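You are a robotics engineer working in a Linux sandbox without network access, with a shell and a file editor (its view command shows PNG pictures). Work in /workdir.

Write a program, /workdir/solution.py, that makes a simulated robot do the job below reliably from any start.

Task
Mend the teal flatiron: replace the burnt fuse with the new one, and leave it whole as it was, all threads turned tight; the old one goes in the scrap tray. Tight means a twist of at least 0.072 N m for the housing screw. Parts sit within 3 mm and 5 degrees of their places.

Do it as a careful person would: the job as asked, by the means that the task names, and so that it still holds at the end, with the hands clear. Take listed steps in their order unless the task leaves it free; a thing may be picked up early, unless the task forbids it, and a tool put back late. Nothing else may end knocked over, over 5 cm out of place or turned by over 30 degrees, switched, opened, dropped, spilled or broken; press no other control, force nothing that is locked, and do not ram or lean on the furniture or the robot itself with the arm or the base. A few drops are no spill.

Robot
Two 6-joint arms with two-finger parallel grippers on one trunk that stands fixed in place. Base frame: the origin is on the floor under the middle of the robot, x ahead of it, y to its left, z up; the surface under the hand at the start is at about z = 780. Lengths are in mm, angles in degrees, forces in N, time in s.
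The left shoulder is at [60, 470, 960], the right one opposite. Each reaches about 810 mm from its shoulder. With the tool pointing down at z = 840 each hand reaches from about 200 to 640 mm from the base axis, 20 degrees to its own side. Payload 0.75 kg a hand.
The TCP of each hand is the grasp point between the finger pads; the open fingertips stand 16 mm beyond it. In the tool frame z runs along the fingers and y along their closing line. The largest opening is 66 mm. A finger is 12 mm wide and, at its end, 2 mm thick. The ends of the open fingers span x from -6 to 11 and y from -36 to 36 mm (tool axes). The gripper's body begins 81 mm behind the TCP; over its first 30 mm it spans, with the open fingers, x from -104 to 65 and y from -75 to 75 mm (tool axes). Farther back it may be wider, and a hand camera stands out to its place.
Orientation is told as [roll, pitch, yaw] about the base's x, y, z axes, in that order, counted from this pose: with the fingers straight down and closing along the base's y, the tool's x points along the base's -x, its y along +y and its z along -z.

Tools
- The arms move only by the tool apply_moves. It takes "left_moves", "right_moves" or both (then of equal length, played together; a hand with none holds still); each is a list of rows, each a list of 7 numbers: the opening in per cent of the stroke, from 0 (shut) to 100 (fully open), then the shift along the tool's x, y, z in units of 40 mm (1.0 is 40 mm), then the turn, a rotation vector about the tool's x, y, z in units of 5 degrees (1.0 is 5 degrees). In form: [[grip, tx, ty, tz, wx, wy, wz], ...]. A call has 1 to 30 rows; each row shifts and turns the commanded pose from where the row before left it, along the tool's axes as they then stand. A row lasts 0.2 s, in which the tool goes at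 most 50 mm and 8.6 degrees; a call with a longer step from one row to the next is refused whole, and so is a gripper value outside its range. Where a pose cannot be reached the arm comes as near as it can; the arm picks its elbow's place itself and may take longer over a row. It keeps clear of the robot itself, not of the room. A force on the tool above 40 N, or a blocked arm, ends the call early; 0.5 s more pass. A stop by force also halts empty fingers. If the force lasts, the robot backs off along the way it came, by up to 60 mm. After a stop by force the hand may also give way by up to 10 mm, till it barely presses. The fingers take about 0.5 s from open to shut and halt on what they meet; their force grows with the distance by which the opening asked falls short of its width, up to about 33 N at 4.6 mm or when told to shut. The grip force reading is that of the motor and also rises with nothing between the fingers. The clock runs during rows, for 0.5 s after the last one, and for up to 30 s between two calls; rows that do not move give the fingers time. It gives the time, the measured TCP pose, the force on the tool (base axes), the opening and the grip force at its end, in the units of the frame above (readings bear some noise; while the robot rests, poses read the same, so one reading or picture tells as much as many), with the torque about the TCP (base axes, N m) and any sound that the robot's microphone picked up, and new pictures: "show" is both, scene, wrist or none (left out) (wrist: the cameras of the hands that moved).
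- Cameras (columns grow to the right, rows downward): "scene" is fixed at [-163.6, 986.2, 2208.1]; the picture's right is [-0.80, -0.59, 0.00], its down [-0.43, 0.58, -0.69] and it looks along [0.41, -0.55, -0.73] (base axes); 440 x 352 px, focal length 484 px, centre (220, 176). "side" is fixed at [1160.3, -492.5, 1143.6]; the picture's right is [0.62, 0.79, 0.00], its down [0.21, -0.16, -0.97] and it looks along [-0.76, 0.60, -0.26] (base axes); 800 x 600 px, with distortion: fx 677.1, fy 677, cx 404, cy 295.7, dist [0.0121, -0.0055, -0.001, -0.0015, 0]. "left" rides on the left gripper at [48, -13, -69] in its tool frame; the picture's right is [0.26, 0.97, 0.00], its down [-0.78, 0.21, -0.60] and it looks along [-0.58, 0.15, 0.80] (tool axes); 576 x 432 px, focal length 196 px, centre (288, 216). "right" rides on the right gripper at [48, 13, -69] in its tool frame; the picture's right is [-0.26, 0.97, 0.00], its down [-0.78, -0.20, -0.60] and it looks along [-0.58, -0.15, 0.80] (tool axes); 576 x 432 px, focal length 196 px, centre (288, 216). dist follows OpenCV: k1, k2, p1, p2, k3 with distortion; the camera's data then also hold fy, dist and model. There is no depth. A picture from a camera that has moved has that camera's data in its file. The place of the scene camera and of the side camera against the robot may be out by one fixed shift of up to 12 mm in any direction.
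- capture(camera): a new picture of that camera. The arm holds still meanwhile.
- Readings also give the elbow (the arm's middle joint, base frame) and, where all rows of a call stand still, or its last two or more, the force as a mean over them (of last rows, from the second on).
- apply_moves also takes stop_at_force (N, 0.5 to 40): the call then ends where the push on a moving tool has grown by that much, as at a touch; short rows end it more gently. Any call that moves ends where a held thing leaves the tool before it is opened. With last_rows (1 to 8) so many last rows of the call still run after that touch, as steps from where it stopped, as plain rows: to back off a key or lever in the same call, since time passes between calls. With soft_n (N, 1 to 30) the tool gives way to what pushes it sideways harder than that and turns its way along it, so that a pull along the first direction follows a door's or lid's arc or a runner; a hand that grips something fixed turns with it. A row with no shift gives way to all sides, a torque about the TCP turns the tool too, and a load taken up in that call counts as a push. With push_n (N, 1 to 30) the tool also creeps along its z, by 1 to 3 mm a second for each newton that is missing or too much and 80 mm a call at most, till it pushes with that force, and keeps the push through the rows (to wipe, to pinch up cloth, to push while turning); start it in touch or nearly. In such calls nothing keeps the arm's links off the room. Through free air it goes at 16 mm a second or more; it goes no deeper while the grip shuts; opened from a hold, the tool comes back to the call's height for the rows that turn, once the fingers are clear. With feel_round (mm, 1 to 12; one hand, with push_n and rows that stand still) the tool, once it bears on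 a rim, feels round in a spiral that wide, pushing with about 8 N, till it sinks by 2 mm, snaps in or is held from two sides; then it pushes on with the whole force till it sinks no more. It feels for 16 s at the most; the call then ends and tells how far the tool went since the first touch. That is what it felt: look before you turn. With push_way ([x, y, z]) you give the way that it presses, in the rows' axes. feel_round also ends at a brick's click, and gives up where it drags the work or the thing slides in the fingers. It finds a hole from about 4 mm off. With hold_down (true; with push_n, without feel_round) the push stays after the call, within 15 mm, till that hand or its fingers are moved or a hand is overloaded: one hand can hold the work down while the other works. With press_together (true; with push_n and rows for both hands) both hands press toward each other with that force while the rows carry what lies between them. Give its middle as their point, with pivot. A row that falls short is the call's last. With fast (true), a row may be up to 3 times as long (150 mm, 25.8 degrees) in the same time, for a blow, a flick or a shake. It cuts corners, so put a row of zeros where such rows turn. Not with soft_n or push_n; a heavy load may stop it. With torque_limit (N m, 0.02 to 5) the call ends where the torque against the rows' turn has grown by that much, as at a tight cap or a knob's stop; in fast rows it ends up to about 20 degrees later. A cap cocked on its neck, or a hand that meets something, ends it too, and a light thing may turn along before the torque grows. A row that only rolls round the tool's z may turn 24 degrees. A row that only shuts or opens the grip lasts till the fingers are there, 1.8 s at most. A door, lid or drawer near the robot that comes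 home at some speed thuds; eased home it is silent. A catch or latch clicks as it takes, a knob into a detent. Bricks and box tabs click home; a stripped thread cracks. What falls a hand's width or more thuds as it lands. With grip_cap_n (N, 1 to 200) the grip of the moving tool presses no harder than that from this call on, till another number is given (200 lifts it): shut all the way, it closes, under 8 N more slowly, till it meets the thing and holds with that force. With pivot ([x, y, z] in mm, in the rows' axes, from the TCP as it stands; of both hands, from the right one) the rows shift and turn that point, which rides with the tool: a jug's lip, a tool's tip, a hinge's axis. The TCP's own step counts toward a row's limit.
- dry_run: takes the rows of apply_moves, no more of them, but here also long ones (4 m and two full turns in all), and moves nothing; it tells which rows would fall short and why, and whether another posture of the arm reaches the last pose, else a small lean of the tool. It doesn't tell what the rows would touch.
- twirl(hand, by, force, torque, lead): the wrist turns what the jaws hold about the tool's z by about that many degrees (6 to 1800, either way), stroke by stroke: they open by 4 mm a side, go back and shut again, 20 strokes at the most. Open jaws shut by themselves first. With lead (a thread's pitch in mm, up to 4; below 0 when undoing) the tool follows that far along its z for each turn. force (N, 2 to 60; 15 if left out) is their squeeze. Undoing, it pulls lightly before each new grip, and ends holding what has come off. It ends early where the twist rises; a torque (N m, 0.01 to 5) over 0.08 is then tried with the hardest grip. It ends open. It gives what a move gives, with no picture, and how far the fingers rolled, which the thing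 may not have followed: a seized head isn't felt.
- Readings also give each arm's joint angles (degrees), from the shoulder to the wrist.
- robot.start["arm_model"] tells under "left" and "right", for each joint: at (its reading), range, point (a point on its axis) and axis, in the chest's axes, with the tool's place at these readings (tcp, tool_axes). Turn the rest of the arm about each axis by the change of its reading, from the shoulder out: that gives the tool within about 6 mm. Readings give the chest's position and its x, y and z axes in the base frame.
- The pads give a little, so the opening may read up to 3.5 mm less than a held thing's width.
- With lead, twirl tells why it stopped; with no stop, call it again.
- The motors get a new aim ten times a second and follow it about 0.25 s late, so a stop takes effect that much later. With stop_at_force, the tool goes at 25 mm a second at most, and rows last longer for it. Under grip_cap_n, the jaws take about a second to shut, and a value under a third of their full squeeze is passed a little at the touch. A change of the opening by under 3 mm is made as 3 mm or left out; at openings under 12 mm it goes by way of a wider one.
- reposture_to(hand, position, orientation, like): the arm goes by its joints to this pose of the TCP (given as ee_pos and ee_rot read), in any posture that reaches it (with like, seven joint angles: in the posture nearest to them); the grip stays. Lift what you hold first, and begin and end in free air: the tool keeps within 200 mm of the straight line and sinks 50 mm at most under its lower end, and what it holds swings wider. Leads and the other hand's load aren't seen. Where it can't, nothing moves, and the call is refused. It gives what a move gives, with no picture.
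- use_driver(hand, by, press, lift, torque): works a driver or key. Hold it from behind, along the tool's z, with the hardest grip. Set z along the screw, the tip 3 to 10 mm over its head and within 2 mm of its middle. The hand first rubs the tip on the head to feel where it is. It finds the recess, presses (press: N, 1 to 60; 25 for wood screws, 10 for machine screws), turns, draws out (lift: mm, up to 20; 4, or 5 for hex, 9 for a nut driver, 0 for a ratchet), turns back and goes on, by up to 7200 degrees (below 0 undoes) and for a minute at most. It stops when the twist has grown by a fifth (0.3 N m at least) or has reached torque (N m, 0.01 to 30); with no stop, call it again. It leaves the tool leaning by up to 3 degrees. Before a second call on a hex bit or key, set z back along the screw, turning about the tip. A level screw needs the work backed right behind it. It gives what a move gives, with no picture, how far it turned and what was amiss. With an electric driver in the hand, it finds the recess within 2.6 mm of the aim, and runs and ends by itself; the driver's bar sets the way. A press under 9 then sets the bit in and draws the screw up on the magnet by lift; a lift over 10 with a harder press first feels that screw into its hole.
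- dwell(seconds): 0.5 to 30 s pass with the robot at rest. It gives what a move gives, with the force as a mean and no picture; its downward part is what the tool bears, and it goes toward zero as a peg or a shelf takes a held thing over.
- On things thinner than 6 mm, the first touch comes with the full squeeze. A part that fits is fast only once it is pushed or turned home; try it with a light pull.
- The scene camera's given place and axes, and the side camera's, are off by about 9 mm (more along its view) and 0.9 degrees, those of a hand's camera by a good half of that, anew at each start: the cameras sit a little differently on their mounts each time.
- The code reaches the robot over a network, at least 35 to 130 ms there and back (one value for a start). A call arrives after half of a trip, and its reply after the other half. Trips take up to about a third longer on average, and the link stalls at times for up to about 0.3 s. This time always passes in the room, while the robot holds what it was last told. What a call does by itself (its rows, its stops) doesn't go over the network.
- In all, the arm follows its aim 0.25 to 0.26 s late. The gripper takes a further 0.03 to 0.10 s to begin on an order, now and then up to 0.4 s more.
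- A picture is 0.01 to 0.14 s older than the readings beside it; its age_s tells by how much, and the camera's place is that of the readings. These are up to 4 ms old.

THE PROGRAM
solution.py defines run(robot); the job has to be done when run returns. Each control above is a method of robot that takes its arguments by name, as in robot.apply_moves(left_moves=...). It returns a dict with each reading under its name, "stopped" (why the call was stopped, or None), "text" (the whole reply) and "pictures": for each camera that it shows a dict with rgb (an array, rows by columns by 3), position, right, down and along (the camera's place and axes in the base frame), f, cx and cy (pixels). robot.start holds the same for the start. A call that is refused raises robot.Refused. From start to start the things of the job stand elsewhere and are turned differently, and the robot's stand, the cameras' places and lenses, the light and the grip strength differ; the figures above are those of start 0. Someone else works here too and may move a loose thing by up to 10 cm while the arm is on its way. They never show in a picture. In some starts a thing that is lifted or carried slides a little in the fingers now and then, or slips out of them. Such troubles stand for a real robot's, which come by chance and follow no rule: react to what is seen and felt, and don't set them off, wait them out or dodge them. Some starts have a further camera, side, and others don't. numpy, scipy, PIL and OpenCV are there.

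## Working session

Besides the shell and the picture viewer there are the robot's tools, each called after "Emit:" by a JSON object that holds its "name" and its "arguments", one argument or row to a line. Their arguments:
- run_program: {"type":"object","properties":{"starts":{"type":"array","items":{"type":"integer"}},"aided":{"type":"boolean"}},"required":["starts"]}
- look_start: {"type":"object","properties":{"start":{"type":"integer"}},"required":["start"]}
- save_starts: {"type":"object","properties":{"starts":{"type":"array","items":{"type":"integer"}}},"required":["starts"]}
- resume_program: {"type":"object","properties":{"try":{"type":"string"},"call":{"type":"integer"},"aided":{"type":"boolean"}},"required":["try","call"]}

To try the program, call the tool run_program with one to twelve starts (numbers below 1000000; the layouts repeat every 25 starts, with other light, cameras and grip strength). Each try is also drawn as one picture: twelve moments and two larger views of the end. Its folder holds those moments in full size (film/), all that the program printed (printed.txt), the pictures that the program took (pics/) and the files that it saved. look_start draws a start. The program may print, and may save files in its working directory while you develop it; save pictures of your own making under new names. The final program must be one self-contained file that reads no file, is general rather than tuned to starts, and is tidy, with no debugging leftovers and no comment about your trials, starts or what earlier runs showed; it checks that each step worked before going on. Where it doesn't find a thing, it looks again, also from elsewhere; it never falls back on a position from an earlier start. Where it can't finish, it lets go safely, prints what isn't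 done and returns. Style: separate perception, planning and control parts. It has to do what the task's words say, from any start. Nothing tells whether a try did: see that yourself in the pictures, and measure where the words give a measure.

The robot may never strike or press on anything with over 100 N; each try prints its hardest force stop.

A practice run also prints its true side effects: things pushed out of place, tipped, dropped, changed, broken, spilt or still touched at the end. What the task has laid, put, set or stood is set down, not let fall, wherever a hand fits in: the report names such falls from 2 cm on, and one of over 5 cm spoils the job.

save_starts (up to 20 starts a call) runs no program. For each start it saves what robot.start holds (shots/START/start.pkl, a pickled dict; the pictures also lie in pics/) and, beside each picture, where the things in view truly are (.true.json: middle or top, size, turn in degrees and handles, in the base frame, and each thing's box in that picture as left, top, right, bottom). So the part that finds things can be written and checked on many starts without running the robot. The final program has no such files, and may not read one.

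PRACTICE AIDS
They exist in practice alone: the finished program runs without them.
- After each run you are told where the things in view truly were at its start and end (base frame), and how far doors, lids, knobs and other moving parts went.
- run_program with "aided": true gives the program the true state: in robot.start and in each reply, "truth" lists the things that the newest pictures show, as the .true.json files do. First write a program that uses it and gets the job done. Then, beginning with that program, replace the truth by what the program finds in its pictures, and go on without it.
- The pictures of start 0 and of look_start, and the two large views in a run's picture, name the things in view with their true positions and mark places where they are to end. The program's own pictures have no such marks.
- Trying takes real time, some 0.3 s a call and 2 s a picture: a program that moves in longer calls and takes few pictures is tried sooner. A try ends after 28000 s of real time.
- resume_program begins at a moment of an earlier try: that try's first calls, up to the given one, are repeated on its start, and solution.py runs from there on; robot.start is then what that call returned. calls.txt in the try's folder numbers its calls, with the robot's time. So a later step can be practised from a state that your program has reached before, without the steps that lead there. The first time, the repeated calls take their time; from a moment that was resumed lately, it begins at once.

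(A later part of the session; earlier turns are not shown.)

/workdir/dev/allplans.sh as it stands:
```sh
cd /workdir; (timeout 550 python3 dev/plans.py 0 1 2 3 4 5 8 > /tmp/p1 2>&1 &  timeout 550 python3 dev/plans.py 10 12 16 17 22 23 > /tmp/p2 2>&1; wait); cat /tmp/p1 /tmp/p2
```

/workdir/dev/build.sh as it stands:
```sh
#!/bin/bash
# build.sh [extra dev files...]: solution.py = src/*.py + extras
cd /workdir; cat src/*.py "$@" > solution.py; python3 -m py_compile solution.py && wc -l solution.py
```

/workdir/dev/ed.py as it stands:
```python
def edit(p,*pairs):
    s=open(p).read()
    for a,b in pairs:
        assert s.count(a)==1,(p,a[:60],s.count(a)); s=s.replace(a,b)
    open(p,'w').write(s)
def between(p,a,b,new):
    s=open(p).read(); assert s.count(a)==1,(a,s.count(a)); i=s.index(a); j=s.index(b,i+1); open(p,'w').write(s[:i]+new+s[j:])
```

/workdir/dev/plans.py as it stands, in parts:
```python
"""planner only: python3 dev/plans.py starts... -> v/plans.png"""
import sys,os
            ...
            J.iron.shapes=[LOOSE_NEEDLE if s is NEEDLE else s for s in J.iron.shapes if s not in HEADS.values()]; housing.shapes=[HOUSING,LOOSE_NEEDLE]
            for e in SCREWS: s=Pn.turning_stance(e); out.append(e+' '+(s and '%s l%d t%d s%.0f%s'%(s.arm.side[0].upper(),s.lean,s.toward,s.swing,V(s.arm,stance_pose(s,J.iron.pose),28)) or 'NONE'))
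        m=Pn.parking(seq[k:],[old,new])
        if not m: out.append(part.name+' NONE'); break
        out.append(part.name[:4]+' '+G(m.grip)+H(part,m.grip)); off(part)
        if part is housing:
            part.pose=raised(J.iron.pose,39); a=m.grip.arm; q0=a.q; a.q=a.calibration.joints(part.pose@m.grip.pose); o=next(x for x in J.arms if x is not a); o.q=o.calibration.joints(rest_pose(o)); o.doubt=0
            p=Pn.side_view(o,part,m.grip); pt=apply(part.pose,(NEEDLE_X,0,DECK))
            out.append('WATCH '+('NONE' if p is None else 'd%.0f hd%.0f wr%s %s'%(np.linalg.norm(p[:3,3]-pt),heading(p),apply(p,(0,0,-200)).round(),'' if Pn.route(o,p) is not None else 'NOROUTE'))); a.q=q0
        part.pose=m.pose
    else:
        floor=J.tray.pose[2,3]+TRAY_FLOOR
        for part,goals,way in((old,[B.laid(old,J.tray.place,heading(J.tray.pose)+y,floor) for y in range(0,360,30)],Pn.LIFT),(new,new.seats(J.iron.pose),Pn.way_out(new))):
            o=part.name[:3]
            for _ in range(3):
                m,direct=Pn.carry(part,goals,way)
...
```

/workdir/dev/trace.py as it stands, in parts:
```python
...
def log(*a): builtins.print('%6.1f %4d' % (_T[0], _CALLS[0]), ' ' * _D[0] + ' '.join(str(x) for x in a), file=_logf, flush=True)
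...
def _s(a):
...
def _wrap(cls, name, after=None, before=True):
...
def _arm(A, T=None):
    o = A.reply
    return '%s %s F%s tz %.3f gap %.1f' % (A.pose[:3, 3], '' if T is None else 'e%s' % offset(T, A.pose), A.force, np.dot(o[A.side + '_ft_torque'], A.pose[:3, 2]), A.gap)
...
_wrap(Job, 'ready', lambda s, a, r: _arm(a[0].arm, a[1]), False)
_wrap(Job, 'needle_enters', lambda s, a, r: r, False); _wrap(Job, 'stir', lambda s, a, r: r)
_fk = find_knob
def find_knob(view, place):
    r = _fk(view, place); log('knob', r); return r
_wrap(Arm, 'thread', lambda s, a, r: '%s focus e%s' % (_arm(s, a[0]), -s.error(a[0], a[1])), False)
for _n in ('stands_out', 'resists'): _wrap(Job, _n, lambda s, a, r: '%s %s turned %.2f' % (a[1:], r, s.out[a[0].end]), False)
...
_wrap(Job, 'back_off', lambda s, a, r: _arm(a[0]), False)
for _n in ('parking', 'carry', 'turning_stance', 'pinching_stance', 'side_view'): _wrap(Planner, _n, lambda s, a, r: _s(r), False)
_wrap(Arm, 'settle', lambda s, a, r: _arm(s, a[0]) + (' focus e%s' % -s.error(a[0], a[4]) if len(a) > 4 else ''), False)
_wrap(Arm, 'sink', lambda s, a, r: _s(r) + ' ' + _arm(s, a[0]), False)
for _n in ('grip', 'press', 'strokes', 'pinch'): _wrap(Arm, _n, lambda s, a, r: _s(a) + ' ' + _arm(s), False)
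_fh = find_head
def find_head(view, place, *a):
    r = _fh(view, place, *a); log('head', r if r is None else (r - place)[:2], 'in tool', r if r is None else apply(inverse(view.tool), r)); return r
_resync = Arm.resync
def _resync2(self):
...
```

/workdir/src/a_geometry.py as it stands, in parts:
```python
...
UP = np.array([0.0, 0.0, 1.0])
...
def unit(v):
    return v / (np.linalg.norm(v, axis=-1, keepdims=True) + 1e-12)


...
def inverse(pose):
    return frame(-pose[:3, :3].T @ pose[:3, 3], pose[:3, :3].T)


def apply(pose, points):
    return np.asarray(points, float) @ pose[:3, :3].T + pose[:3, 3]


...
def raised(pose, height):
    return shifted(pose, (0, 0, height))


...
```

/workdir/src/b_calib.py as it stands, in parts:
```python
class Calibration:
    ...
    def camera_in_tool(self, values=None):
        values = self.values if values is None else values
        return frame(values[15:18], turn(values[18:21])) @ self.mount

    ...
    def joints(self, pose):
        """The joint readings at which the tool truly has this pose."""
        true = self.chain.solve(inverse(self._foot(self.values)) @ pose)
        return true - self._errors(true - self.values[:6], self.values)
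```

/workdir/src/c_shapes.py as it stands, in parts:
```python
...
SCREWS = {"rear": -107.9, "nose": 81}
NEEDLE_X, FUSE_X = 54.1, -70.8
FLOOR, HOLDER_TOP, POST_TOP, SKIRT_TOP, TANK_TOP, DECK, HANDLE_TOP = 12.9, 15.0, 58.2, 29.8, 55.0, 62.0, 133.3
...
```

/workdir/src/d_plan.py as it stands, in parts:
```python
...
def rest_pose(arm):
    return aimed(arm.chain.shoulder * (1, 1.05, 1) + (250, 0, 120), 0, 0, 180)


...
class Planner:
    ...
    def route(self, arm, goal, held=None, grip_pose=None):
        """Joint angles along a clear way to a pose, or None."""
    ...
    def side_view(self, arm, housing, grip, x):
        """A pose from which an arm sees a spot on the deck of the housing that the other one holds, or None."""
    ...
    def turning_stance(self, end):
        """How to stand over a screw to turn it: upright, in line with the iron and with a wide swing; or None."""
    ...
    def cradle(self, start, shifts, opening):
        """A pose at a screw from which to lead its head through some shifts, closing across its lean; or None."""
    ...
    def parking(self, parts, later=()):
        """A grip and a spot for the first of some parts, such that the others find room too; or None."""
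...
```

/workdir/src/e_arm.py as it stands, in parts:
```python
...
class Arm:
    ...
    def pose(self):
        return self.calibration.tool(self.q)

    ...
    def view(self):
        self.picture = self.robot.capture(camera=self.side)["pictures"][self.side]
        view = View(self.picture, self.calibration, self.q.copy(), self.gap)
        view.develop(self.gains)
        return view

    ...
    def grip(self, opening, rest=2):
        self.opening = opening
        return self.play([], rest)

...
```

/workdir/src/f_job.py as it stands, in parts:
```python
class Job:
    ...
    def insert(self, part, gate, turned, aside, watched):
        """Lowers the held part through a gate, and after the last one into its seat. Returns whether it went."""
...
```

```bash
cd /workdir && cat dev/ed.py && cat dev/rv.py && cat dev/t_hd2.py && cat dev/t_ol2.py && cat src/c_shapes.py | sed -n 95,193p
```

```text
def edit(p,*pairs):
    s=open(p).read()
    for a,b in pairs:
        assert s.count(a)==1,(p,a[:60],s.count(a)); s=s.replace(a,b)
    open(p,'w').write(s)
def between(p,a,b,new):
    s=open(p).read(); assert s.count(a)==1,(a,s.count(a)); i=s.index(a); j=s.index(b,i+1); open(p,'w').write(s[:i]+new+s[j:])
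"""load the views of a run: V=load('054_start30'); V[k].bench is the belief just before that view"""
exec(open('/workdir/dev/lib.py').read())
sys.path.insert(0,'/workdir/dev')
def _shape(n): return HEADS[n[6:]] if n.startswith('HEADS.') else globals()[n]
class Views:
    def __init__(s,run):
        s.dir=glob.glob('/workdir/runs/'+run)[0] if not run.startswith('/') else run
        s.model,s.D=pickle.load(open(s.dir+'/views.pkl','rb'))
        s.files=[f for f in sorted(glob.glob(s.dir+'/pics/*.png'),key=lambda f:int(f.split('/')[-1].split('_')[0])) if not f.split('/')[-1].startswith('000') and 'scene' not in f.split('/')[-1]] or sorted(glob.glob(s.dir+'/v*.png'))
    def __len__(s): return len(s.D)
    def __getitem__(s,k):
        d=s.D[k]; c=Calibration(Chain(s.model[d['side']],np.array([0,0,960.])),d['mount']); c.values=d['values']
        raw=cv2.imread(s.files[k])[...,::-1].copy(); v=View(dict(d['pic'],rgb=raw),c,d['q'],d['gap']); v.develop(d['gains']); v.raw=raw; v.name='%s v%d'%(s.dir.split('start')[-1],k); v.d=d; v.truth=d['truth']
        B=v.bench=Bench(Thing([_shape(n) for n in d['iron'][0]],d['iron'][1],'iron')); B.board.pose=d['board']; B.loose=[Thing([_shape(n) for n in sh],p,nm) for nm,sh,p in d['loose']]
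        v.balance(B.board,B.others()); return v
    def true(s,k,name): return [t for t in s.D[k]['truth'] if name in t['name']]
load=Views
def draw(view,outlines=(),s=2,crop=None,gam=.8,label='',r=.8):
    im=cv2.resize(np.clip(view.rgb,0,255).astype(np.uint8),None,fx=s,fy=s,interpolation=cv2.INTER_CUBIC); im=(255*(im/255.)**gam).astype(np.uint8)
    for o,P in outlines:
        for a,w,e in zip(view.project(apply(P,o.points)),o.weights,o.misses(P)):
            if abs(a).max()<3000: cv2.circle(im,(int((a[0]*s-.5)*8),int((a[1]*s-.5)*8)),int(8*r),(0,255,0) if w>.3 and abs(e)<1.2 else (255,0,255),-1,cv2.LINE_AA,3)
    if crop is not None: im=im[int(crop[1]*s):int(crop[3]*s),int(crop[0]*s):int(crop[2]*s)].copy()
    cv2.putText(im,view.name+' '+label,(3,12),0,.45,(255,255,0),1,cv2.LINE_AA); return im
def show(v,thing=None,spread=Bench.LYING,**k):
    thing=thing or v.bench.iron; S=v.bench.sighting(thing,[v],spread)
    return draw(v,[(S.outlines[0],S.pose)],label='q%.2f n%d'%(S.quality,S.count),**k)
def around(v,p,w=60,h=45):
    u=np.clip(v.project(np.array(p,float)),(w,h),v.size-(w,h)).astype(int); return (u[0]-w,u[1]-h,u[0]+w,u[1]+h)
def sheet(ims,cols=2,out='/workdir/v/m.png'):
    h=max(i.shape[0] for i in ims); w=max(i.shape[1] for i in ims); ims=[np.pad(i,((0,h-i.shape[0]),(0,w-i.shape[1]),(0,0))) for i in ims]; ims+=[ims[0]*0]*(-len(ims)%cols)
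    cv2.imwrite(out,np.vstack([np.hstack(ims[i:i+cols]) for i in range(0,len(ims),cols)])[...,::-1])
exec(open('/workdir/dev/rv.py').read())
rows=pickle.load(open('/workdir/data/heads.pkl','rb'))
ims=[]; cnt={}; VV={}
for run,k,end,h in rows:
    if end=='rear' and h!='None' and run[-3:] in ('125','126','129','133','142','127','130','166') and run[:3]=='062':
        cnt[run]=cnt.get(run,0)+1
        if cnt[run] not in (1,2,4): continue
        V=VV.setdefault(run,load(run)); v=V[k]; p=apply(v.bench.iron.pose,(SCREWS[end],0,DECK+6.5)); im=draw(v,s=2.2,crop=around(v,p,55,45),label=h)
        c=around(v,p,55,45); u=(v.project(p)-c[:2])*2.2; cv2.drawMarker(im,tuple(u.astype(int)),(255,0,255),0,6)
        ims.append(im)
print(len(ims)); sheet(ims[:24],6)
exec(open('/workdir/dev/rv.py').read())
import re
for d in sorted(glob.glob('/workdir/runs/062_*')):
    V=load(d); T={}; n=0
    L=open(d+'/log.txt').read().splitlines()
    ks=[int(re.search(r'VIEW (\d+)',L[i-1]).group(1)) for i,l in enumerate(L) if ' knob ' in l and 'VIEW' in L[i-1]]
    for k in ks[:7]:
        v=V[k]; B=v.bench; H=[t for t in B.loose if t.name=='housing'][0]; p0=H.pose
        sh=B.sighting(H,[v],(2.5,2.5,2.5,1,1,1)); H.pose=sh.pose; si=B.sighting(B.iron,[v],(2.5,2.5,2.5,.6,.6,1))
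        rel=inverse(si.pose)@H.pose; rel0=inverse(B.iron.pose)@p0
        tr={t['name'].split()[-1]:t for t in v.truth}; out=[]
        for end,x in SCREWS.items():
            pl=apply(H.pose,(x,0,DECK+1.6)); f=find_head(v,H,pl,upright_axes(v,pl),6); out.append('%s h %.1f/%.1f %s'%(end,apply(rel,(x,0,DECK))[2]-DECK,apply(rel0,(x,0,DECK))[2]-DECK,f))
        hz=tr.get('housing',{}).get('centre',[0,0,0])[2]
        print(d[-3:],k,'q %.2f/%d %.2f/%d'%(sh.quality,sh.count,si.quality,si.count),'true h',hz and hz-874,*out,'knob',find_knob(v,apply(H.pose,(NEEDLE_X,0,DECK))),'push',tr.get('needle',{}).get('centre',[0,0,0])[2]-hz+33 if hz and 'needle' in tr else '',[t.get('tilt') for t in v.truth if 'screw' in t['name'] and 'driver' not in t['name']])
        yield box((FUSE_X + side * inner[0], FUSE_X + side * outer[0]), outer[1], (FLOOR, HOLDER_TOP))
        yield box((FUSE_X - outer[0], FUSE_X + outer[0]), (side * inner[1], side * outer[1]), (FLOOR, HOLDER_TOP))


def fuse_piece(ys):
    half = 6.2
    return box((FUSE_X - half, FUSE_X + half), ys, (FLOOR, 23.9))


SOLEPLATE = Shape(
    Solid(STEEL, layer((-113.3, 111.5), (47.4, 51.7, 51.1, 44.3, 28.4, 3.5), (0, 6.8)), creases=False),
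    Solid(STEEL, layer((-108.0, 98.0), (40.0, 45.0, 44.5, 39.0, 25.0, 2.0), (0, FLOOR)), crisp=False),
    Solid(PINK, box((6.9,), 35.6, (FLOOR, FLOOR + PAINT)), box((69.9,), 13.9, (FLOOR, FLOOR + PAINT))),
    Solid(BRASS, rod(NEEDLE_X, 0, 7.1, (FLOOR, 18.5))),
    *(Solid(BRASS, mark(-95.9, side * 28.5, 3.4, 19.0)) for side in (1, -1)),
    *(Solid(BRASS, wall, creases=False) for wall in holder_walls()),
    *(Solid(STEEL, rod(x, 0, 4.9, (FLOOR, POST_TOP)), creases=False) for x in SCREWS.values()),
    *(Solid(DARK, mark(x, 0, 2.8, POST_TOP)) for x in SCREWS.values()),
    Solid(DARK, box((-140.7, -123.6), 29.8, (7.0, 19.7)), creases=False),
    Solid(STEEL, box((-134.0, -131.9), 12.0, (19, 38.0))))

FUSE_END, FUSE_CAP = 18.1, 12.5
BURNT_FUSE = Shape(Solid(SOOT, fuse_piece(FUSE_END), creases=False))
NEW_FUSE = Shape(
    Solid(WHITE, fuse_piece(FUSE_CAP)),
    *(Solid(BRASS, fuse_piece((side * FUSE_CAP, side * FUSE_END)), creases=False) for side in (1, -1)))

SKIRT = Shape(
    Solid(BLACK, layer((-123.6, 124.9), (54.9, 60.2, 60.0, 51.9, 33.4, 3.6), (SKIRT_TOP,)),
          layer((-123.4, 125.2), (55.0, 59.8, 59.9, 51.5, 32.5, 3.3), (6.2,))),
    Solid(BLACK, box((-42.8, 7.2), 14.0, (SKIRT_TOP,)), box((-43.5, 5.2), 12.1, (BOX_TOP,))),
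    Solid(DARK, mark(-8.0, 0, 7.0, BOX_TOP)),
    Solid(DARK, box((-34.0, -26.0), 7.0, (BOX_TOP, BOX_TOP + PAINT))),
    Solid(DARK, mark(NEEDLE_X, 0, 4.4, SKIRT_TOP)))


def tank_layer(between, inner=None):
    return layer((-95.6, 68.8), (47.2, 49.4, 49.1, 45.5, 37.3, 24.3), (SKIRT_TOP, TANK_TOP), between, inner)


TANK_OPENING, TANK_SLOT = (31.4 / 100, 62.9 / 100), 15.0
TANK = Shape(
    Solid(BLUE, tank_layer((0, TANK_OPENING[0]))),
    Solid(BLUE, tank_layer((TANK_OPENING[1], 1))),
    Solid(BLUE, tank_layer(TANK_OPENING, TANK_SLOT)),
    Solid(BLUE, mirrored(tank_layer(TANK_OPENING, TANK_SLOT))),
    Solid(RED, rod(NEEDLE_X, 0, 7.9, (TANK_TOP, TANK_TOP + 1))),
    Solid(BLACK, mark(NEEDLE_X, 0, 4, TANK_TOP + 1), crisp=False))

HOUSING = Shape(
    Solid(TEAL, layer((-122.5, 122.4), (53.2, 58.6, 58.4, 50.6, 32.7, 3.8), (29.5,)),
          layer((-119.5, 118.5), (49.8, 55.0, 54.6, 46.9, 29.3, 2.1), (59.3,)),
          layer((-115.4, 111.0), (44.3, 49.6, 51.7, 43.8, 24.9, 0.1), (DECK,))),
    Solid(TEAL, rounded((-91, 38), 42, 16, (61,)), rounded((-90, 36), 37, 18, (75,)), crisp=False),
    Solid(WHITE, rounded((-89, 34), 34, 20, (76,)), rounded((-88, 26), 16, 11, (113,)), crisp=False),
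    Solid(TEAL, rounded((-88, 26), 16, 11, (113,)), rounded((-87, 24), 13, 10, (123,)), crisp=False),
    Solid(TEAL, rounded((-88.1, -40), 14.1, 6.8, (122.7,)), rod(10.2, 0, 14.4, (122.8,)),
          rounded((-87.7, -40), 14.6, 9.4, (125.9,)), rod(6.2, 0, 14.8, (126.0,)),
          rounded((-85.7, -40), 13.8, 10.7, (130.0,)), rod(1.7, 0, 13.9, (130.6,)),
          rounded((-76.3, -40), 10.0, 7.4, (133.4,)), rod(0.1, 0, 9.9, (133.2,)), creases=False))

HANDLE = Shape(*HOUSING.solids[1:])

KNOB_RADIUS = 10.9
NEEDLE = Shape(Solid(RED, rod(NEEDLE_X, 0, KNOB_RADIUS, (61.4, 80.8)), rod(NEEDLE_X, 0, 9.1, (81.7,))))

LOOSE_NEEDLE = Shape(Solid(RED, rod(NEEDLE_X, 0, 3, (16, DECK)), crisp=False),
                     Solid(RED, rod(NEEDLE_X, 0, 12, (DECK, 88)), crisp=False))

HEEL_FACES = -140.4, -126.4
HEEL = Shape(
    Solid(WHITE, box(HEEL_FACES, 42.6, (18.8,)), box(HEEL_FACES, 44.8, (26.4,)), box(HEEL_FACES, 44.5, (42.9,)),
          box(HEEL_FACES, 35.4, (95.8,)), box(HEEL_FACES, 30.1, (102.3,)), box(HEEL_FACES, 22.9, (104.3,))),
    Solid(WHITE, box((-130, -93.3), 29.9, (62.4, 70.9))),
    Solid(DARK, mark(85.0, 0, 8.0, HEEL_FACES[0] - PAINT)[:, ::-1]))

HEADS = {end: Shape(Solid(STEEL, rod(x, 0, 3.9, (DECK, 65.2)), creases=False))
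         for end, x in SCREWS.items()}

TRAY_FLOOR, TRAY_RIM = 4.0, rounded((-48.8, 48.8), 38.6, 6.1, (0, 20.6))
TRAY = Shape(Solid(RED, rounded((-48.8, 48.8), 38.6, 6.1, (0, TRAY_FLOOR)), creases=False),
             *(Solid(RED, TRAY_RIM[side * TRAY_RIM[:, axis] > inner], creases=False)
               for side in (1, -1) for axis, inner in enumerate((44.7, 34.5))))

# The finger on the tool's +y side when the hand is shut.
FINGER_WAIST = box((-14.3, 15.9), (3.6, 17.7), (-20,))
FINGER = Shape(
    Solid(DARK, box((-1.5, 8.4), (0.2, 1.9), (16.7,)), FINGER_WAIST, creases=False),
    Solid(DARK, FINGER_WAIST, box((-20, 21), (1, 26), (-36,)), box((-28, 28), (1, 29), (-58, -78)), crisp=False))
PALM = Shape(Solid(DARK, box((-104, 65), 80, (-76, -210))), Solid(DARK, box((38, 62), 30, (-61, -76))))

# Room that one hand leaves round the other.
OTHER_HAND = Shape(Solid(DARK, box((-12, 19), 12, (20,)), box((-44, 44), 45, (-60,))),
                   Solid(DARK, box((-122, 83), 98, (-56, -230))))

# Room that the hands stay out of without looking: behind the board, close over it while travelling, and the robot.
TRUNK = Shape(Solid(DARK, box((-200, -100), 50, (840, 1400))))
BACKDROP = Shape(Solid(DARK, box((-500, 500), (-400, -245), (-12, 260))))
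ODDS_AND_ENDS = Shape(Solid(DARK, box((-500, 500), (-400, 200), (-12, 24))))
```

```bash
cd /workdir && cat dev/mock.py && cat src/a_geometry.py src/b_calib.py | head -175
```

```text
"""kinematic mock: python3 dev/mock.py START [until] -> mock/START/log.txt"""
import sys,os,pickle,json,glob
os.environ['OMP_NUM_THREADS']='1'; os.environ['OPENBLAS_NUM_THREADS']='1'
N=int(sys.argv[1]); os.makedirs('/workdir/mock/%d'%N,exist_ok=True); os.chdir('/workdir/mock/%d'%N)
for _f in sorted(glob.glob('/workdir/src/*.py'))+['/workdir/dev/trace.py']+os.environ.get('EXTRA','').split(): exec(compile(open(_f).read(),_f,'exec'))
cv2.setNumThreads(1)
rng=np.random.default_rng(N)
EVENTS=[a for a in sys.argv[2:] if ':' in a]
_UNTIL=next((a for a in sys.argv[2:] if ':' not in a),None)
class MArm: pass
class Mock:
    class Refused(Exception): pass
    def __init__(s):
        st=pickle.load(open('/workdir/shots/%d/start.pkl'%(N%25),'rb')); s.t=0
        T={}
        for c in ('scene','left','right','side'):
            f='/workdir/shots/%d/pics/000_%s.true.json'%(N%25,c)
            if os.path.exists(f):
                for t in json.load(open(f))['things']: T.setdefault(t['name'],t)
        X,Y,_=T['black skirt']['centre']; s.iron=frame((X,Y,792),turn([0,0,90])); s.home=s.iron.copy()
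        s.parts=iron_parts(); s.seated={k:k!='new fuse' for k in s.parts}
        def lay(th,t): return frame((t['centre'][0],t['centre'][1],792),turn([0,0,t['yaw']]))@frame(-np.r_[th.middle[:2],th.foot])
        f=s.parts['new fuse']; f.pose=lay(f,T['new fuse'])
        s.tray=Thing([TRAY],np.eye(4)); s.tray.pose=lay(s.tray,T['scrap tray'])
        s.extra=[Thing([Shape(Solid((40,40,44),box((-100,0),16,(0,31))),Solid(STEEL,box((0,100),3,(5,11))))],np.eye(4)),Thing([Shape(Solid((150,115,80),box((-30,30),18,(0,8))))],np.eye(4))]
        s.extra[0].pose=lay(s.extra[0],T.get('cross screwdriver',{'centre':(X-55,Y-280),'yaw':-90})); s.extra[1].pose=lay(s.extra[1],{'centre':(X+130,Y-198),'yaw':90})
        s.table=Thing([Shape(Solid((40,45,65),box((-900,900),(-600,400),(-30,-12))))],s.home)
        s.out={'rear':0.0,'nose':0.0}; s.held=None; s.arms={}; s.sounds=[]; s.needle_in=True; s.worst={}
        for side in('left','right'):
            a=MArm(); a.side=side; a.chain=Chain(st['arm_model'][side],np.array([0,0,960.]))
            a.q=a.chain.joints_of(st[side+'_joint angles']); a.cmd=a.chain.forward(a.q); p=a.pic=st['pictures'][side]
            cam=frame(p['position'],Rotation.from_matrix(np.array([p['right'],p['down'],p['along']]).T).as_matrix())
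            a.cal=Calibration(a.chain,inverse(pose_of_reading(st[side+'_ee_pos'],st[side+'_ee_rot']))@cam); a.cal.values=rng.normal(size=21)*Calibration.SPREAD*.7
            a.gap=a.opening=66.; a.fz=0; a.on=None; a.free=a.q.copy(); s.arms[side]=a
        s.start=dict(st); s.start.update(s.reply())
    def reply(s,stopped=None):
        r={'stopped':stopped,'time_s':round(s.t,1),'text':''.join('heard: %s\n'%x for x in s.sounds)}; s.sounds=[]
        for k,a in s.arms.items():
            p=a.chain.forward(a.q); j=np.zeros(7); j[Chain.USED]=a.q*a.chain.signs
            r.update({k+'_ee_pos':p[:3,3].round(1).tolist(),k+'_ee_rot':Rotation.from_matrix(p[:3,:3]@TOOL_DOWN).as_euler('xyz',degrees=True).round(1).tolist(),k+'_joint angles':j.round(1).tolist(),
                k+'_force':(rng.normal(size=3)*.6+(0,0,a.fz)).round(1).tolist(),k+'_ft_torque':[0,0,0],k+'_finger_gap':round(a.gap,1),k+'_finger_force':0.})
        return r
    def body(s):
        return Thing([SOLEPLATE]+[p.shapes[0] for k,p in s.parts.items() if s.seated[k] and (k!='needle' or s.seated['housing'])],s.iron)
    def things(s):
        h=s.parts['housing']; top=s.iron if s.seated['housing'] else h.pose
        return [s.body(),s.tray,*s.extra]+[p for k,p in s.parts.items() if not s.seated[k]]+([] if s.seated['housing'] else [Thing([NEEDLE],top)])+[Thing([HEADS[e]],raised(top,np.clip(o/360*.8,0,5))) for e,o in s.out.items()]
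    def capture(s,camera):
        if camera=='scene': return {}
        a=s.arms[camera]; v=View(a.pic,a.cal,a.q,a.gap); px=v.pixel_grid(1)
        d,c,l,o=cast(v.eye,v.rays(px),s.things()+v.fingers+[Thing([BOARD],s.home),s.table]); c=c*l[:,None]; c[o<0]=170
        im=cv2.GaussianBlur(c.reshape(576,432,3).transpose(1,0,2).astype(np.float32),(0,0),.6)*(1.05,1,.93)+rng.normal(size=(432,576,3))*2
        s.t+=.1; truth=[{'name':'soleplate','centre':apply(s.iron,(0,0,0)).round(1).tolist(),'yaw':round(heading(s.iron),1),'tilt':0}]+[{'name':k,'centre':p.place.round(1).tolist(),'yaw':round(heading(p.pose),1),'tilt':0} for k,p in s.parts.items() if not s.seated[k]]
        return {'pictures':{camera:dict(a.pic,rgb=im.clip(0,255).astype(np.uint8))},'truth':truth}
    def support(s,part,pose):
        """height of the part's origin at which it bears, and the seat if it is that"""
        for seat in part.seats(s.iron):
            d=np.linalg.norm((apply(pose,part.middle)-apply(seat,part.middle))[:2]); yaw=abs(offset(pose,seat)[5])
            if d<5 and yaw<20 or d<14 and part.size>50 and yaw<20:
                ok=(d<1.2 and yaw<(4 if part.size<50 else 1.2)) or s.inside
                s.inside=ok and pose[2,3]<seat[2,3]+part.gates[0].height-.2
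                return (seat[2,3],seat) if ok else (seat[2,3]+part.gates[0].height,None)
        s.inside=False
        return 792-part.foot+(TRAY_FLOOR if np.linalg.norm((apply(pose,part.middle)-s.tray.place)[:2])<45 else 0),None
    def step(s,a):
        if a.chain.stretch(a.cmd)>a.chain.upper+a.chain.fore-.2: log('MOCK unreachable command',a.chain.stretch(a.cmd))
        c=a.chain.solve(a.cmd); c[5]=a.q[5]+wrap(c[5]-a.q[5]); neg=Arm.LEADS[1].copy(); neg[1]+=Arm.SHOULDER_LOAD*np.hypot(*(a.cmd[:2,3]-a.chain.shoulder[:2]))/500
        if (c<a.chain.low).any() or (c>a.chain.high).any(): log('MOCK joint limit',c)
        n=rng.normal(size=6)*Arm.JUMP*.5; before=a.cal.tool(a.q)
        a.free=np.where(c-a.free>Arm.LEADS[0],c-Arm.LEADS[0]+abs(n),np.where(c-a.free<neg,c-neg-abs(n),a.free)); tool=a.cal.tool(a.free); depth=0
        tip=apply(inverse(s.iron)@tool,TIP_CORNERS); mid=tip.mean(0)
        if s.held and s.held[0] is a:
            _,part,g=s.held; pose=tool@g; z,seat=s.support(part,pose); depth=z-pose[2,3]
        elif s.seated['housing']:
            if any(np.hypot(mid[0]-x,mid[1])<12 for x in SCREWS.values()): depth=DECK-tip[:,2].min()
            if -80<mid[0]<10 and abs(mid[1])<9 and a.gap<10: depth=HANDLE_TOP-tip[:,2].min()
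            if np.hypot(mid[0]-NEEDLE_X,mid[1])<6 and a.gap<15: depth=NEEDLE.high[2]+2*(not s.needle_in)-tip[:,2].min()
        a.fz=1.6*max(depth,0); a.q=a.cal.joints(raised(tool,depth)) if depth>0 else a.free.copy(); tool=a.cal.tool(a.q)
        if s.held and s.held[0] is a: part.pose=tool@g
        if a.on in s.out: s.out[a.on]=np.clip(s.out[a.on]-turn_of(before[:3,:3].T@tool[:3,:3])[2]*.8,-13,6.2*360)
        if a.opening>a.gap:
            a.on=None; a.gap=a.opening
            if s.held and s.held[0] is a:
                s.held=None; z,seat=s.support(part,part.pose); log('MOCK release',part.name,'fall %.1f'%(part.pose[2,3]-z),'seated' if seat is not None else '')
                if seat is not None: s.seated[part.name]=True
                else: part.pose=frame(np.r_[part.place[:2],z+part.foot],turn([0,0,heading(part.pose)]))@frame(-np.r_[part.middle[:2],part.foot])
        elif a.opening<a.gap and a.on is None:
            a.gap=a.opening
            for e,x in SCREWS.items():
                h=apply(inverse(tool)@s.iron,(x,0,DECK+1.6+max(s.out[e],0)/450))
                if s.seated['housing'] and abs(h[1])<4 and -3.5<h[0]<9 and h[2]<19 and tip[:,2].min()<DECK+3+s.out[e]/450 and a.opening<7.5: a.on=e; a.gap=7.5
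            for k,p in s.parts.items():
                pose=s.iron if s.seated[k] else p.pose
                for h in p.holds:
                    d=apply(inverse(tool)@pose,h.touch)-(PAD_X,0,h.depth); across=abs((inverse(pose)@tool)[1,1])>.7
                    if a.on is None and np.linalg.norm(d)<5 and a.opening<h.width and (across==(h.headings[0]==0) or k=='needle'):
                        log('MOCK grasp',k,d); a.on=k; a.gap=h.width
                        if k=='needle': s.needle_in=False; s.sounds.append('pop'); continue
                        if k=='housing' and min(s.out.values())<6.19*360: log('MOCK screws not free',s.out)
                        s.sounds+=['pop']*(s.seated[k] and k in('heel rest','burnt fuse')); s.inside=s.seated[k]; s.seated[k]=False; p.pose=pose; s.held=a,p,inverse(tool)@pose@frame(rng.normal(size=3)*.3*(not s.inside))
        load=[s.held[1]] if s.held and s.held[0] is a and not s.inside else []
        obst=[t for t in s.things() if not(s.held and t is s.held[1]) and t.shapes[0] not in HEADS.values()]
        key=tuple((tool[:3,3]//8).tolist())
        if key not in s.worst:
            c=s.worst[key]=clearance(hand_of(tool,a.gap),obst,3); c2=clearance(load,[t for t in obst if t.shapes!=[NEEDLE]],3)
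            if c<-2.5 or c2<-2.5 and a.fz==0: log('MOCK overlap hand %.1f load %.1f at'%(c,c2),tool[:3,3])
    def apply_moves(s,left_moves=None,right_moves=None,push_n=None,**k):
        a=s.arms['left' if left_moves else 'right']; rows=np.array(left_moves or right_moves); assert 1<=len(rows)<=30
        for r in rows:
            assert 0<=r[0]<=100.0001 and np.linalg.norm(r[1:4])*40<=50 and np.linalg.norm(r[4:])*5<=(24 if not r[1:6].any() else 8.6),r
            a.opening=r[0]*.66; a.cmd=a.cmd@frame(r[1:4]*40,turn(r[4:]*5)); s.step(a); s.t+=.2
        if push_n and a.fz>0:
            if s.held and s.inside and s.held[1].snap and push_n>=s.held[1].snap: s.sounds.append('snap')
            if not s.held and not s.needle_in: s.needle_in=True; s.sounds.append('snap')
        s.t+=.6
        if k.get('torque_limit') and a.on in s.out and s.out[a.on]<-5: a.cmd=a.chain.forward(a.q); a.free=a.q.copy(); return s.reply('the torque grew')
        return s.reply()
    def reposture_to(s,hand,position,orientation,like):
        a=s.arms[hand]; a.cmd=pose_of_reading(position,orientation); a.free=a.q.copy(); s.step(a); s.t+=.8; return s.reply()
M=Mock(); _SAVE_PICS=True
run(M)
log('MOCK end',M.seated,M.out,'needle',M.needle_in,'old fuse from tray',M.parts['burnt fuse'].place-M.tray.place)
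import contextlib
import itertools
from collections import namedtuple

import cv2
import numpy as np
from scipy import ndimage
from scipy.interpolate import CubicSpline
from scipy.spatial import ConvexHull
from scipy.spatial.transform import Rotation

UP = np.array([0.0, 0.0, 1.0])
TOOL_DOWN = np.diag([-1.0, 1.0, -1.0])


def unit(v):
    return v / (np.linalg.norm(v, axis=-1, keepdims=True) + 1e-12)


def turn(vector):
    """Rotation matrix of a rotation vector given in degrees."""
    return cv2.Rodrigues(np.radians(np.asarray(vector, float)))[0]


def turn_of(matrix):
    """Rotation vector, in degrees, of a rotation matrix."""
    return Rotation.from_matrix(matrix[:3, :3]).as_rotvec(degrees=True)


def frame(position=(0, 0, 0), rotation=None):
    pose = np.eye(4)
    pose[:3, 3] = position
    if rotation is not None:
        pose[:3, :3] = rotation
    return pose


def inverse(pose):
    return frame(-pose[:3, :3].T @ pose[:3, 3], pose[:3, :3].T)


def apply(pose, points):
    return np.asarray(points, float) @ pose[:3, :3].T + pose[:3, 3]


def shifted(pose, shift):
    return frame(shift) @ pose


def raised(pose, height):
    return shifted(pose, (0, 0, height))


def blend(a, b, share):
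    """The pose that lies the given share of the way from a to b."""
    return frame(a[:3, 3] + share * (b[:3, 3] - a[:3, 3]),
                 a[:3, :3] @ turn(share * turn_of(a[:3, :3].T @ b[:3, :3])))


def offset(a, b):
    """Shift (mm) and turn (degrees) that lead from pose a to pose b, in base axes."""
    return np.r_[b[:3, 3] - a[:3, 3], turn_of(b[:3, :3] @ a[:3, :3].T)]


def heading(pose):
    return float(np.degrees(np.arctan2(pose[1, 0], pose[0, 0])))


def wrap(angle, period=360.0):
    return (angle + period / 2) % period - period / 2


def pose_of_reading(position, roll_pitch_yaw):
    return frame(position, Rotation.from_euler("xyz", roll_pitch_yaw, degrees=True).as_matrix() @ TOOL_DOWN)


class Chain:
    """Kinematics of one arm. Joints in degrees: swing, shoulder, elbow, twist, wrist, roll."""

    USED = [0, 1, 3, 4, 5, 6]
    FLANGE = np.array([[0.0, 0.0, 1.0], [0.0, 1.0, 0.0], [-1.0, 0.0, 0.0]])

    def __init__(self, model, chest):
        points = np.array(model["point"]) + chest
        mirror = np.sign(model["axis"][0][2])
        self.signs = np.array([mirror, 1, 1, mirror, 1, mirror])
        self.shoulder = points[1]
        self.upper = np.linalg.norm(points[3] - points[1])
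        self.fore = np.linalg.norm(points[5] - points[3])
        self.hand = np.linalg.norm(np.array(model["tcp"]) + chest - points[5])
        self.crank = 90 - model["at"][1] - np.degrees(np.arcsin((points[3] - points[1])[2] / self.upper))
        limits = np.sort(np.array(model["range"])[self.USED] * self.signs[:, None], axis=1)
        self.low, self.high = limits[:, 0], limits[:, 1]

    def joints_of(self, angles):
        return np.array(angles)[self.USED] * self.signs

    def forward(self, q, jacobian=False):
        """Tool pose, and if wanted its motion (mm, degrees) for one degree of each joint."""
        swing = turn([0, 0, q[0]])
        elbow = self.shoulder + swing @ turn([0, q[1] + self.crank, 0])[:, 2] * self.upper
        fore = swing @ turn([0, q[1] + q[2] - 90, 0])
        wrist = elbow + fore[:, 0] * self.fore
        hand = fore @ turn([q[3], 0, 0]) @ turn([0, q[4], 0])
        pose = frame(wrist + hand[:, 0] * self.hand, hand @ turn([q[5], 0, 0]) @ self.FLANGE)
        if not jacobian:
            return pose
        axes = np.array([UP, swing[:, 1], swing[:, 1], fore[:, 0], hand[:, 1], hand[:, 0]])
        arms = pose[:3, 3] - np.array([self.shoulder, self.shoulder, elbow, wrist, wrist, wrist])
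        return pose, np.vstack([np.radians(np.cross(axes, arms)).T, axes.T])

    def stretch(self, pose):
        """Distance of the wrist from the shoulder when the tool has this pose."""
        return np.linalg.norm(pose[:3, 3] - pose[:3, 2] * self.hand - self.shoulder)

    def solve(self, pose):
        """Elbow-up joints for a pose; the arm is fully stretched if the pose is too far."""
        wrist = pose[:3, 3] - pose[:3, 2] * self.hand - self.shoulder
        span = np.linalg.norm(wrist)
        bend = np.arccos(np.clip((span ** 2 - self.upper ** 2 - self.fore ** 2) / (2 * self.upper * self.fore), -1, 1))
        rise = np.arcsin(wrist[2] / span) + np.arctan2(self.fore * np.sin(bend), self.upper + self.fore * np.cos(bend))
        q = np.array([np.degrees(np.arctan2(wrist[1], wrist[0])), 90 - np.degrees(rise) - self.crank,
                      np.degrees(bend) + self.crank, 0, 0, 0])
        rest = (turn([0, 0, q[0]]) @ turn([0, q[1] + q[2] - 90, 0])).T @ pose[:3, :3] @ self.FLANGE.T
        q[3:] = np.degrees([np.arctan2(rest[1, 0], -rest[2, 0]), np.arccos(np.clip(rest[0, 0], -1, 1)),
                            np.arctan2(rest[0, 1], rest[0, 2])])
        return q


class Calibration:
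    """Maps an arm's joint readings to the true poses of its tool and camera.

    Values: joint offsets (6), sag of four joints under gravity (4), shift (3) and tilt (2) of the
    arm's foot, shift (3) and turn (3) of the camera on its mount.
    """

    SPREAD = np.array([2.0] * 3 + [2.5] * 3 + [0.4] * 4 + [7.0] * 3 + [0.7] * 2 + [4.0] * 3 + [0.4] * 3)

    def __init__(self, chain, mount):
        self.chain = chain
        self.mount = mount
        self.values = np.zeros(len(self.SPREAD))

    def _errors(self, q, values):
        errors = values[:6].copy()
        errors[1:5] += values[6:10] * self.chain.forward(q, True)[1][2, 1:5] / np.radians(500.0)
        return errors

    def _foot(self, values):
        pivot = self.chain.shoulder
        return frame(pivot + values[10:13], turn([values[13], values[14], 0])) @ frame(-pivot)

    def camera_in_tool(self, values=None):
        values = self.values if values is None else values
        return frame(values[15:18], turn(values[18:21])) @ self.mount

    def tool(self, q, values=None):
        values = self.values if values is None else values
        return self._foot(values) @ self.chain.forward(q + self._errors(q, values))

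    def camera(self, q, values=None):
        return self.tool(q, values) @ self.camera_in_tool(values)

    def stretch(self, pose):
        return self.chain.stretch(inverse(self._foot(self.values)) @ pose)

    def joints(self, pose):
        """The joint readings at which the tool truly has this pose."""
        true = self.chain.solve(inverse(self._foot(self.values)) @ pose)
        return true - self._errors(true - self.values[:6], self.values)
```

```bash
cd /workdir && python3 - <<'E'
import sys; sys.path.insert(0,'dev')
from ed import *
edit('dev/trace.py',
("""_wrap(Job, 'needle_enters', lambda s, a, r: r, False); _wrap(Job, 'stir', lambda s, a, r: r)
_fk = find_knob
def find_knob(view, place):
    r = _fk(view, place); log('knob', r); return r
""","""_wrap(Job, 'needle_enters', lambda s, a, r: r, False); _wrap(Job, 'screws_enter', lambda s, a, r: r)
_wrap(Bench, 'screw_lift', lambda s, a, r: 'x %.0f %s' % (a[2], _s(r)), False)
_wrap(Arm, 'creep', lambda s, a, r: 'drop %.1f now z %.1f %s' % (a[1], apply(s.pose, a[0])[2], _arm(s)), False)
_wrap(Arm, 'glide', lambda s, a, r: _arm(s, a[0]), False); _wrap(Arm, 'rise', lambda s, a, r: _arm(s, a[0]), False)
_fk = find_knob
def find_knob(*a):
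    r = _fk(*a); log('knob', r); return r
"""),
("'pinching_stance', 'side_view'","'cradle', 'side_view'"),
("('grip', 'press', 'strokes', 'pinch')","('grip', 'press', 'strokes')"),
("""def find_head(view, place, *a):
    r = _fh(view, place, *a); log('head', r if r is None else (r - place)[:2], 'in tool', r if r is None else apply(inverse(view.tool), r)); return r
""","""def find_head(view, housing, place, *a):
    r = _fh(view, housing, place, *a); log('head', r, 'in tool', apply(inverse(view.tool), place)); return r
"""))
between('dev/plans.py',"        if part is housing:\n","        part.pose=m.pose\n","""        if part is housing:
            a=m.grip.arm; q0=a.q; o=next(x for x in J.arms if x is not a); o.q=o.calibration.joints(rest_pose(o)); o.doubt=0; w=[]
            for h,x in ((32,NEEDLE_X),(7,SCREWS['rear']),(7,SCREWS['nose']),(5,SCREWS['rear'])):
                part.pose=raised(J.iron.pose,h); a.q=a.calibration.joints(part.pose@m.grip.pose); t1=time.time()
                p=Pn.side_view(o,part,m.grip,x); pt=apply(part.pose,(x,0,DECK))
                if p is None: w.append('NONE'); continue
                eye=(p@o.calibration.camera_in_tool())[:3,3]; d=apply(inverse(part.pose),eye)-(x,0,DECK)
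                w.append('d%.0f a%.0f%s %.1fs'%(np.linalg.norm(d),np.degrees(np.arctan2(d[1],d[0])),'' if Pn.route(o,p) is not None else 'NOROUTE',time.time()-t1)); o.q=o.calibration.joints(p)
            out.append('WATCH '+', '.join(w)); a.q=q0
""")
edit('dev/plans.py',("""        m=Pn.parking(seq[k:],[old,new])
""","""            for e in SCREWS:
                s=Pn.turning_stance(e); c=[]
                for ang in range(0,360,45):
                    l=7*np.array([np.cos(np.radians(ang)),np.sin(np.radians(ang)),0]); p=Pn.cradle(s,[l,-unit(l)*3.7],18)
                    c.append('X' if p is None else '%.0f'%np.degrees(np.arcsin(abs(p[:3,1]@unit(l+8*UP)))))
                out.append('cr '+','.join(c))
        m=Pn.parking(seq[k:],[old,new])
"""))
E
bash dev/build.sh dev/trace.py && time bash dev/allplans.sh 2>&1 | cut -c1-520
```

```text
2584 solution.py
0 [455  33] heel R0(x-25 l50) | needle L8(x-45 l62) | rear R l16 t180 s22 | nose L l16 t0 s22 | cr 2,1,6,8,2,12,0,16 | cr 0,12,0,12,3,4,0,4 | hous L20 | WATCH d281 a90 1.1s, d231 a90 1.2s, d281 a90 0.8s, d231 a90 1.1s | tank L14 | skir L14 | bur R0 | new R0 19s
1 [405 -17] heel R0(x-6 l38) | needle L8(x-45 l62) | rear R l16 t180 s22 | nose L l16 t0 s22 | cr 2,10,6,8,2,5,0,2 | cr 1,12,0,12,3,4,0,4 | hous L20 | WATCH d281 a90 1.6s, d231 a90 1.2s, d281 a90 0.9s, d231 a90 1.3s | tank L8 | skir L14 | bur R0 | new R14 24s
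2 [355 -17] heel R0(x-45 l62) | needle L8(x-45 l62) | rear R l16 t180 s22 | nose L l16 t0 s22 | cr 2,1,6,8,2,12,0,12 | cr 4,12,0,12,3,4,0,4 | hous L14 | WATCH d281 a90 2.2s, d196 a120 8.1s, d231 a90 5.8s, d231 a100 0.7s | tank L0 | skir L8 | bur R0 | new R0 36s
3 [455  84] heel R0(x-6 l38) | needle L8(x-45 l62) | rear R l18 t170 s22 | nose L l16 t0 s22 | cr 2,1,6,8,0,12,0,10 | cr 3,12,0,12,3,4,0,4 | hous L8 | WATCH d281 a90 1.2s, d231 a90 1.2s, d281 a100 0.6s, d231 a90 1.2s | tank L0 | skir L0 | bur R14 | new L20 18s
4 [405  33] heel R0(x-6 l38) | needle L8(x-45 l62) | rear R l16 t180 s22 | nose L l16 t0 s22 | cr 2,1,6,8,2,12,0,2 | cr 0,12,0,12,3,4,0,4 | hous L8 | WATCH d281 a90 1.3s, d231 a90 1.2s, d231 a90 0.7s, d231 a90 0.9s | tank L0 | skir L0 | bur R0 | new R20 20s
5 [355 133] heel R0(x-6 l38) | needle L8(x-45 l62) | rear R l16 t180 s22 | nose L l16 t0 s22 | cr 2,2,6,8,2,5,0,2 | cr 4,12,0,12,3,4,0,4 | hous L0 | WATCH d281 a100 0.8s, d231 a100 1.4s, d281 a100 0.4s, d231 a100 1.3s | tank L0 | skir L0 | bur R8 | new L14 17s
8 [505 133] heel R32(x-5 l50) | needle L8(x-45 l62) | rear R l36 t160 s16 | nose L l16 t0 s22 | cr 4,1,8,2,8,0,0,4 | cr 4,12,0,12,3,4,0,4 | hous L8 | WATCH d281 a100 0.9s, d231 a90 0.8s, d281 a110 0.4s, d231 a90 0.6s | tank L0 | skir L0 | bur L38s R14 | new L8 26s
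10 [355  33] heel R0(x-6 l38) | needle L8(x-45 l62) | rear R l16 t180 s22 | nose L l16 t0 s22 | cr 2,1,6,8,2,12,0,2 | cr 0,12,0,12,3,4,0,4 | hous L0 | WATCH d281 a90 1.3s, d231 a100 2.0s, d231 a90 2.7s, d231 a100 1.0s | tank L0 | skir L0 | bur R0 | new R0 23s
12 [405 133] heel R8(x-45 l62) | needle L8(x-45 l62) | rear R l20 t180 s22 | nose L l16 t0 s22 | cr 2,2,6,8,0,5,0,7 | cr 4,12,0,12,3,4,0,4 | hous L0 | WATCH d281 a100 1.6s, d231 a100 2.3s, d281 a110 0.7s, d231 a100 2.1s | tank L0 | skir L0 | bur R20 | new L0 22s
16 [405  83] heel R0(x-25 l50) | needle L8(x-45 l62) | rear R l16 t180 s22 | nose L l16 t0 s22 | cr 2,1,6,8,2,12,0,16 | cr 2,12,0,12,3,4,0,4 | hous L0 | WATCH d281 a90 1.2s, d231 a100 1.7s, d281 a100 0.7s, d231 a100 1.9s | tank L0 | skir L0 | bur R8 | new R8 21s
17 [455 133] heel L32(NOHOLD) | needle L8(x-45 l62) | rear R l28 t170 s19 | nose L l16 t0 s22 | cr 2,1,7,2,2,0,0,4 | cr 4,12,0,12,3,4,0,4 | hous L0 | WATCH d281 a100 0.9s, d231 a100 1.5s, d281 a110 0.5s, d231 a100 1.5s | tank L0 | skir L0 | bur R32 | new R32 17s
22 [505 183] heel L26(NOHOLD) | needle L14(x-44 l62) | rear R l44 t130 s12 | nose L l16 t0 s22 | cr 3,1,9,0,12,2,9,4 | cr 4,12,0,12,3,4,0,4 | hous L0 | WATCH d351 a110 0.9s, d231 a100 0.8s, d351 a110 0.4s, d231 a100 1.0s | tank L0 | skir L0 | bur L32 R26s | new L0 21s
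23 [355  84] heel R0(x-6 l38) | needle L8(x-45 l62) | rear R l16 t180 s22 | nose L l16 t0 s22 | cr 2,10,6,8,2,5,0,2 | cr 2,12,0,12,3,4,0,4 | hous L0 | WATCH d281 a90 1.3s, d231 a100 1.9s, d281 a100 0.5s, d231 a100 1.6s | tank L0 | skir L0 | bur R0 | new L14 20s
real	2m42.924s
user	4m30.481s
sys	0m1.672s
```

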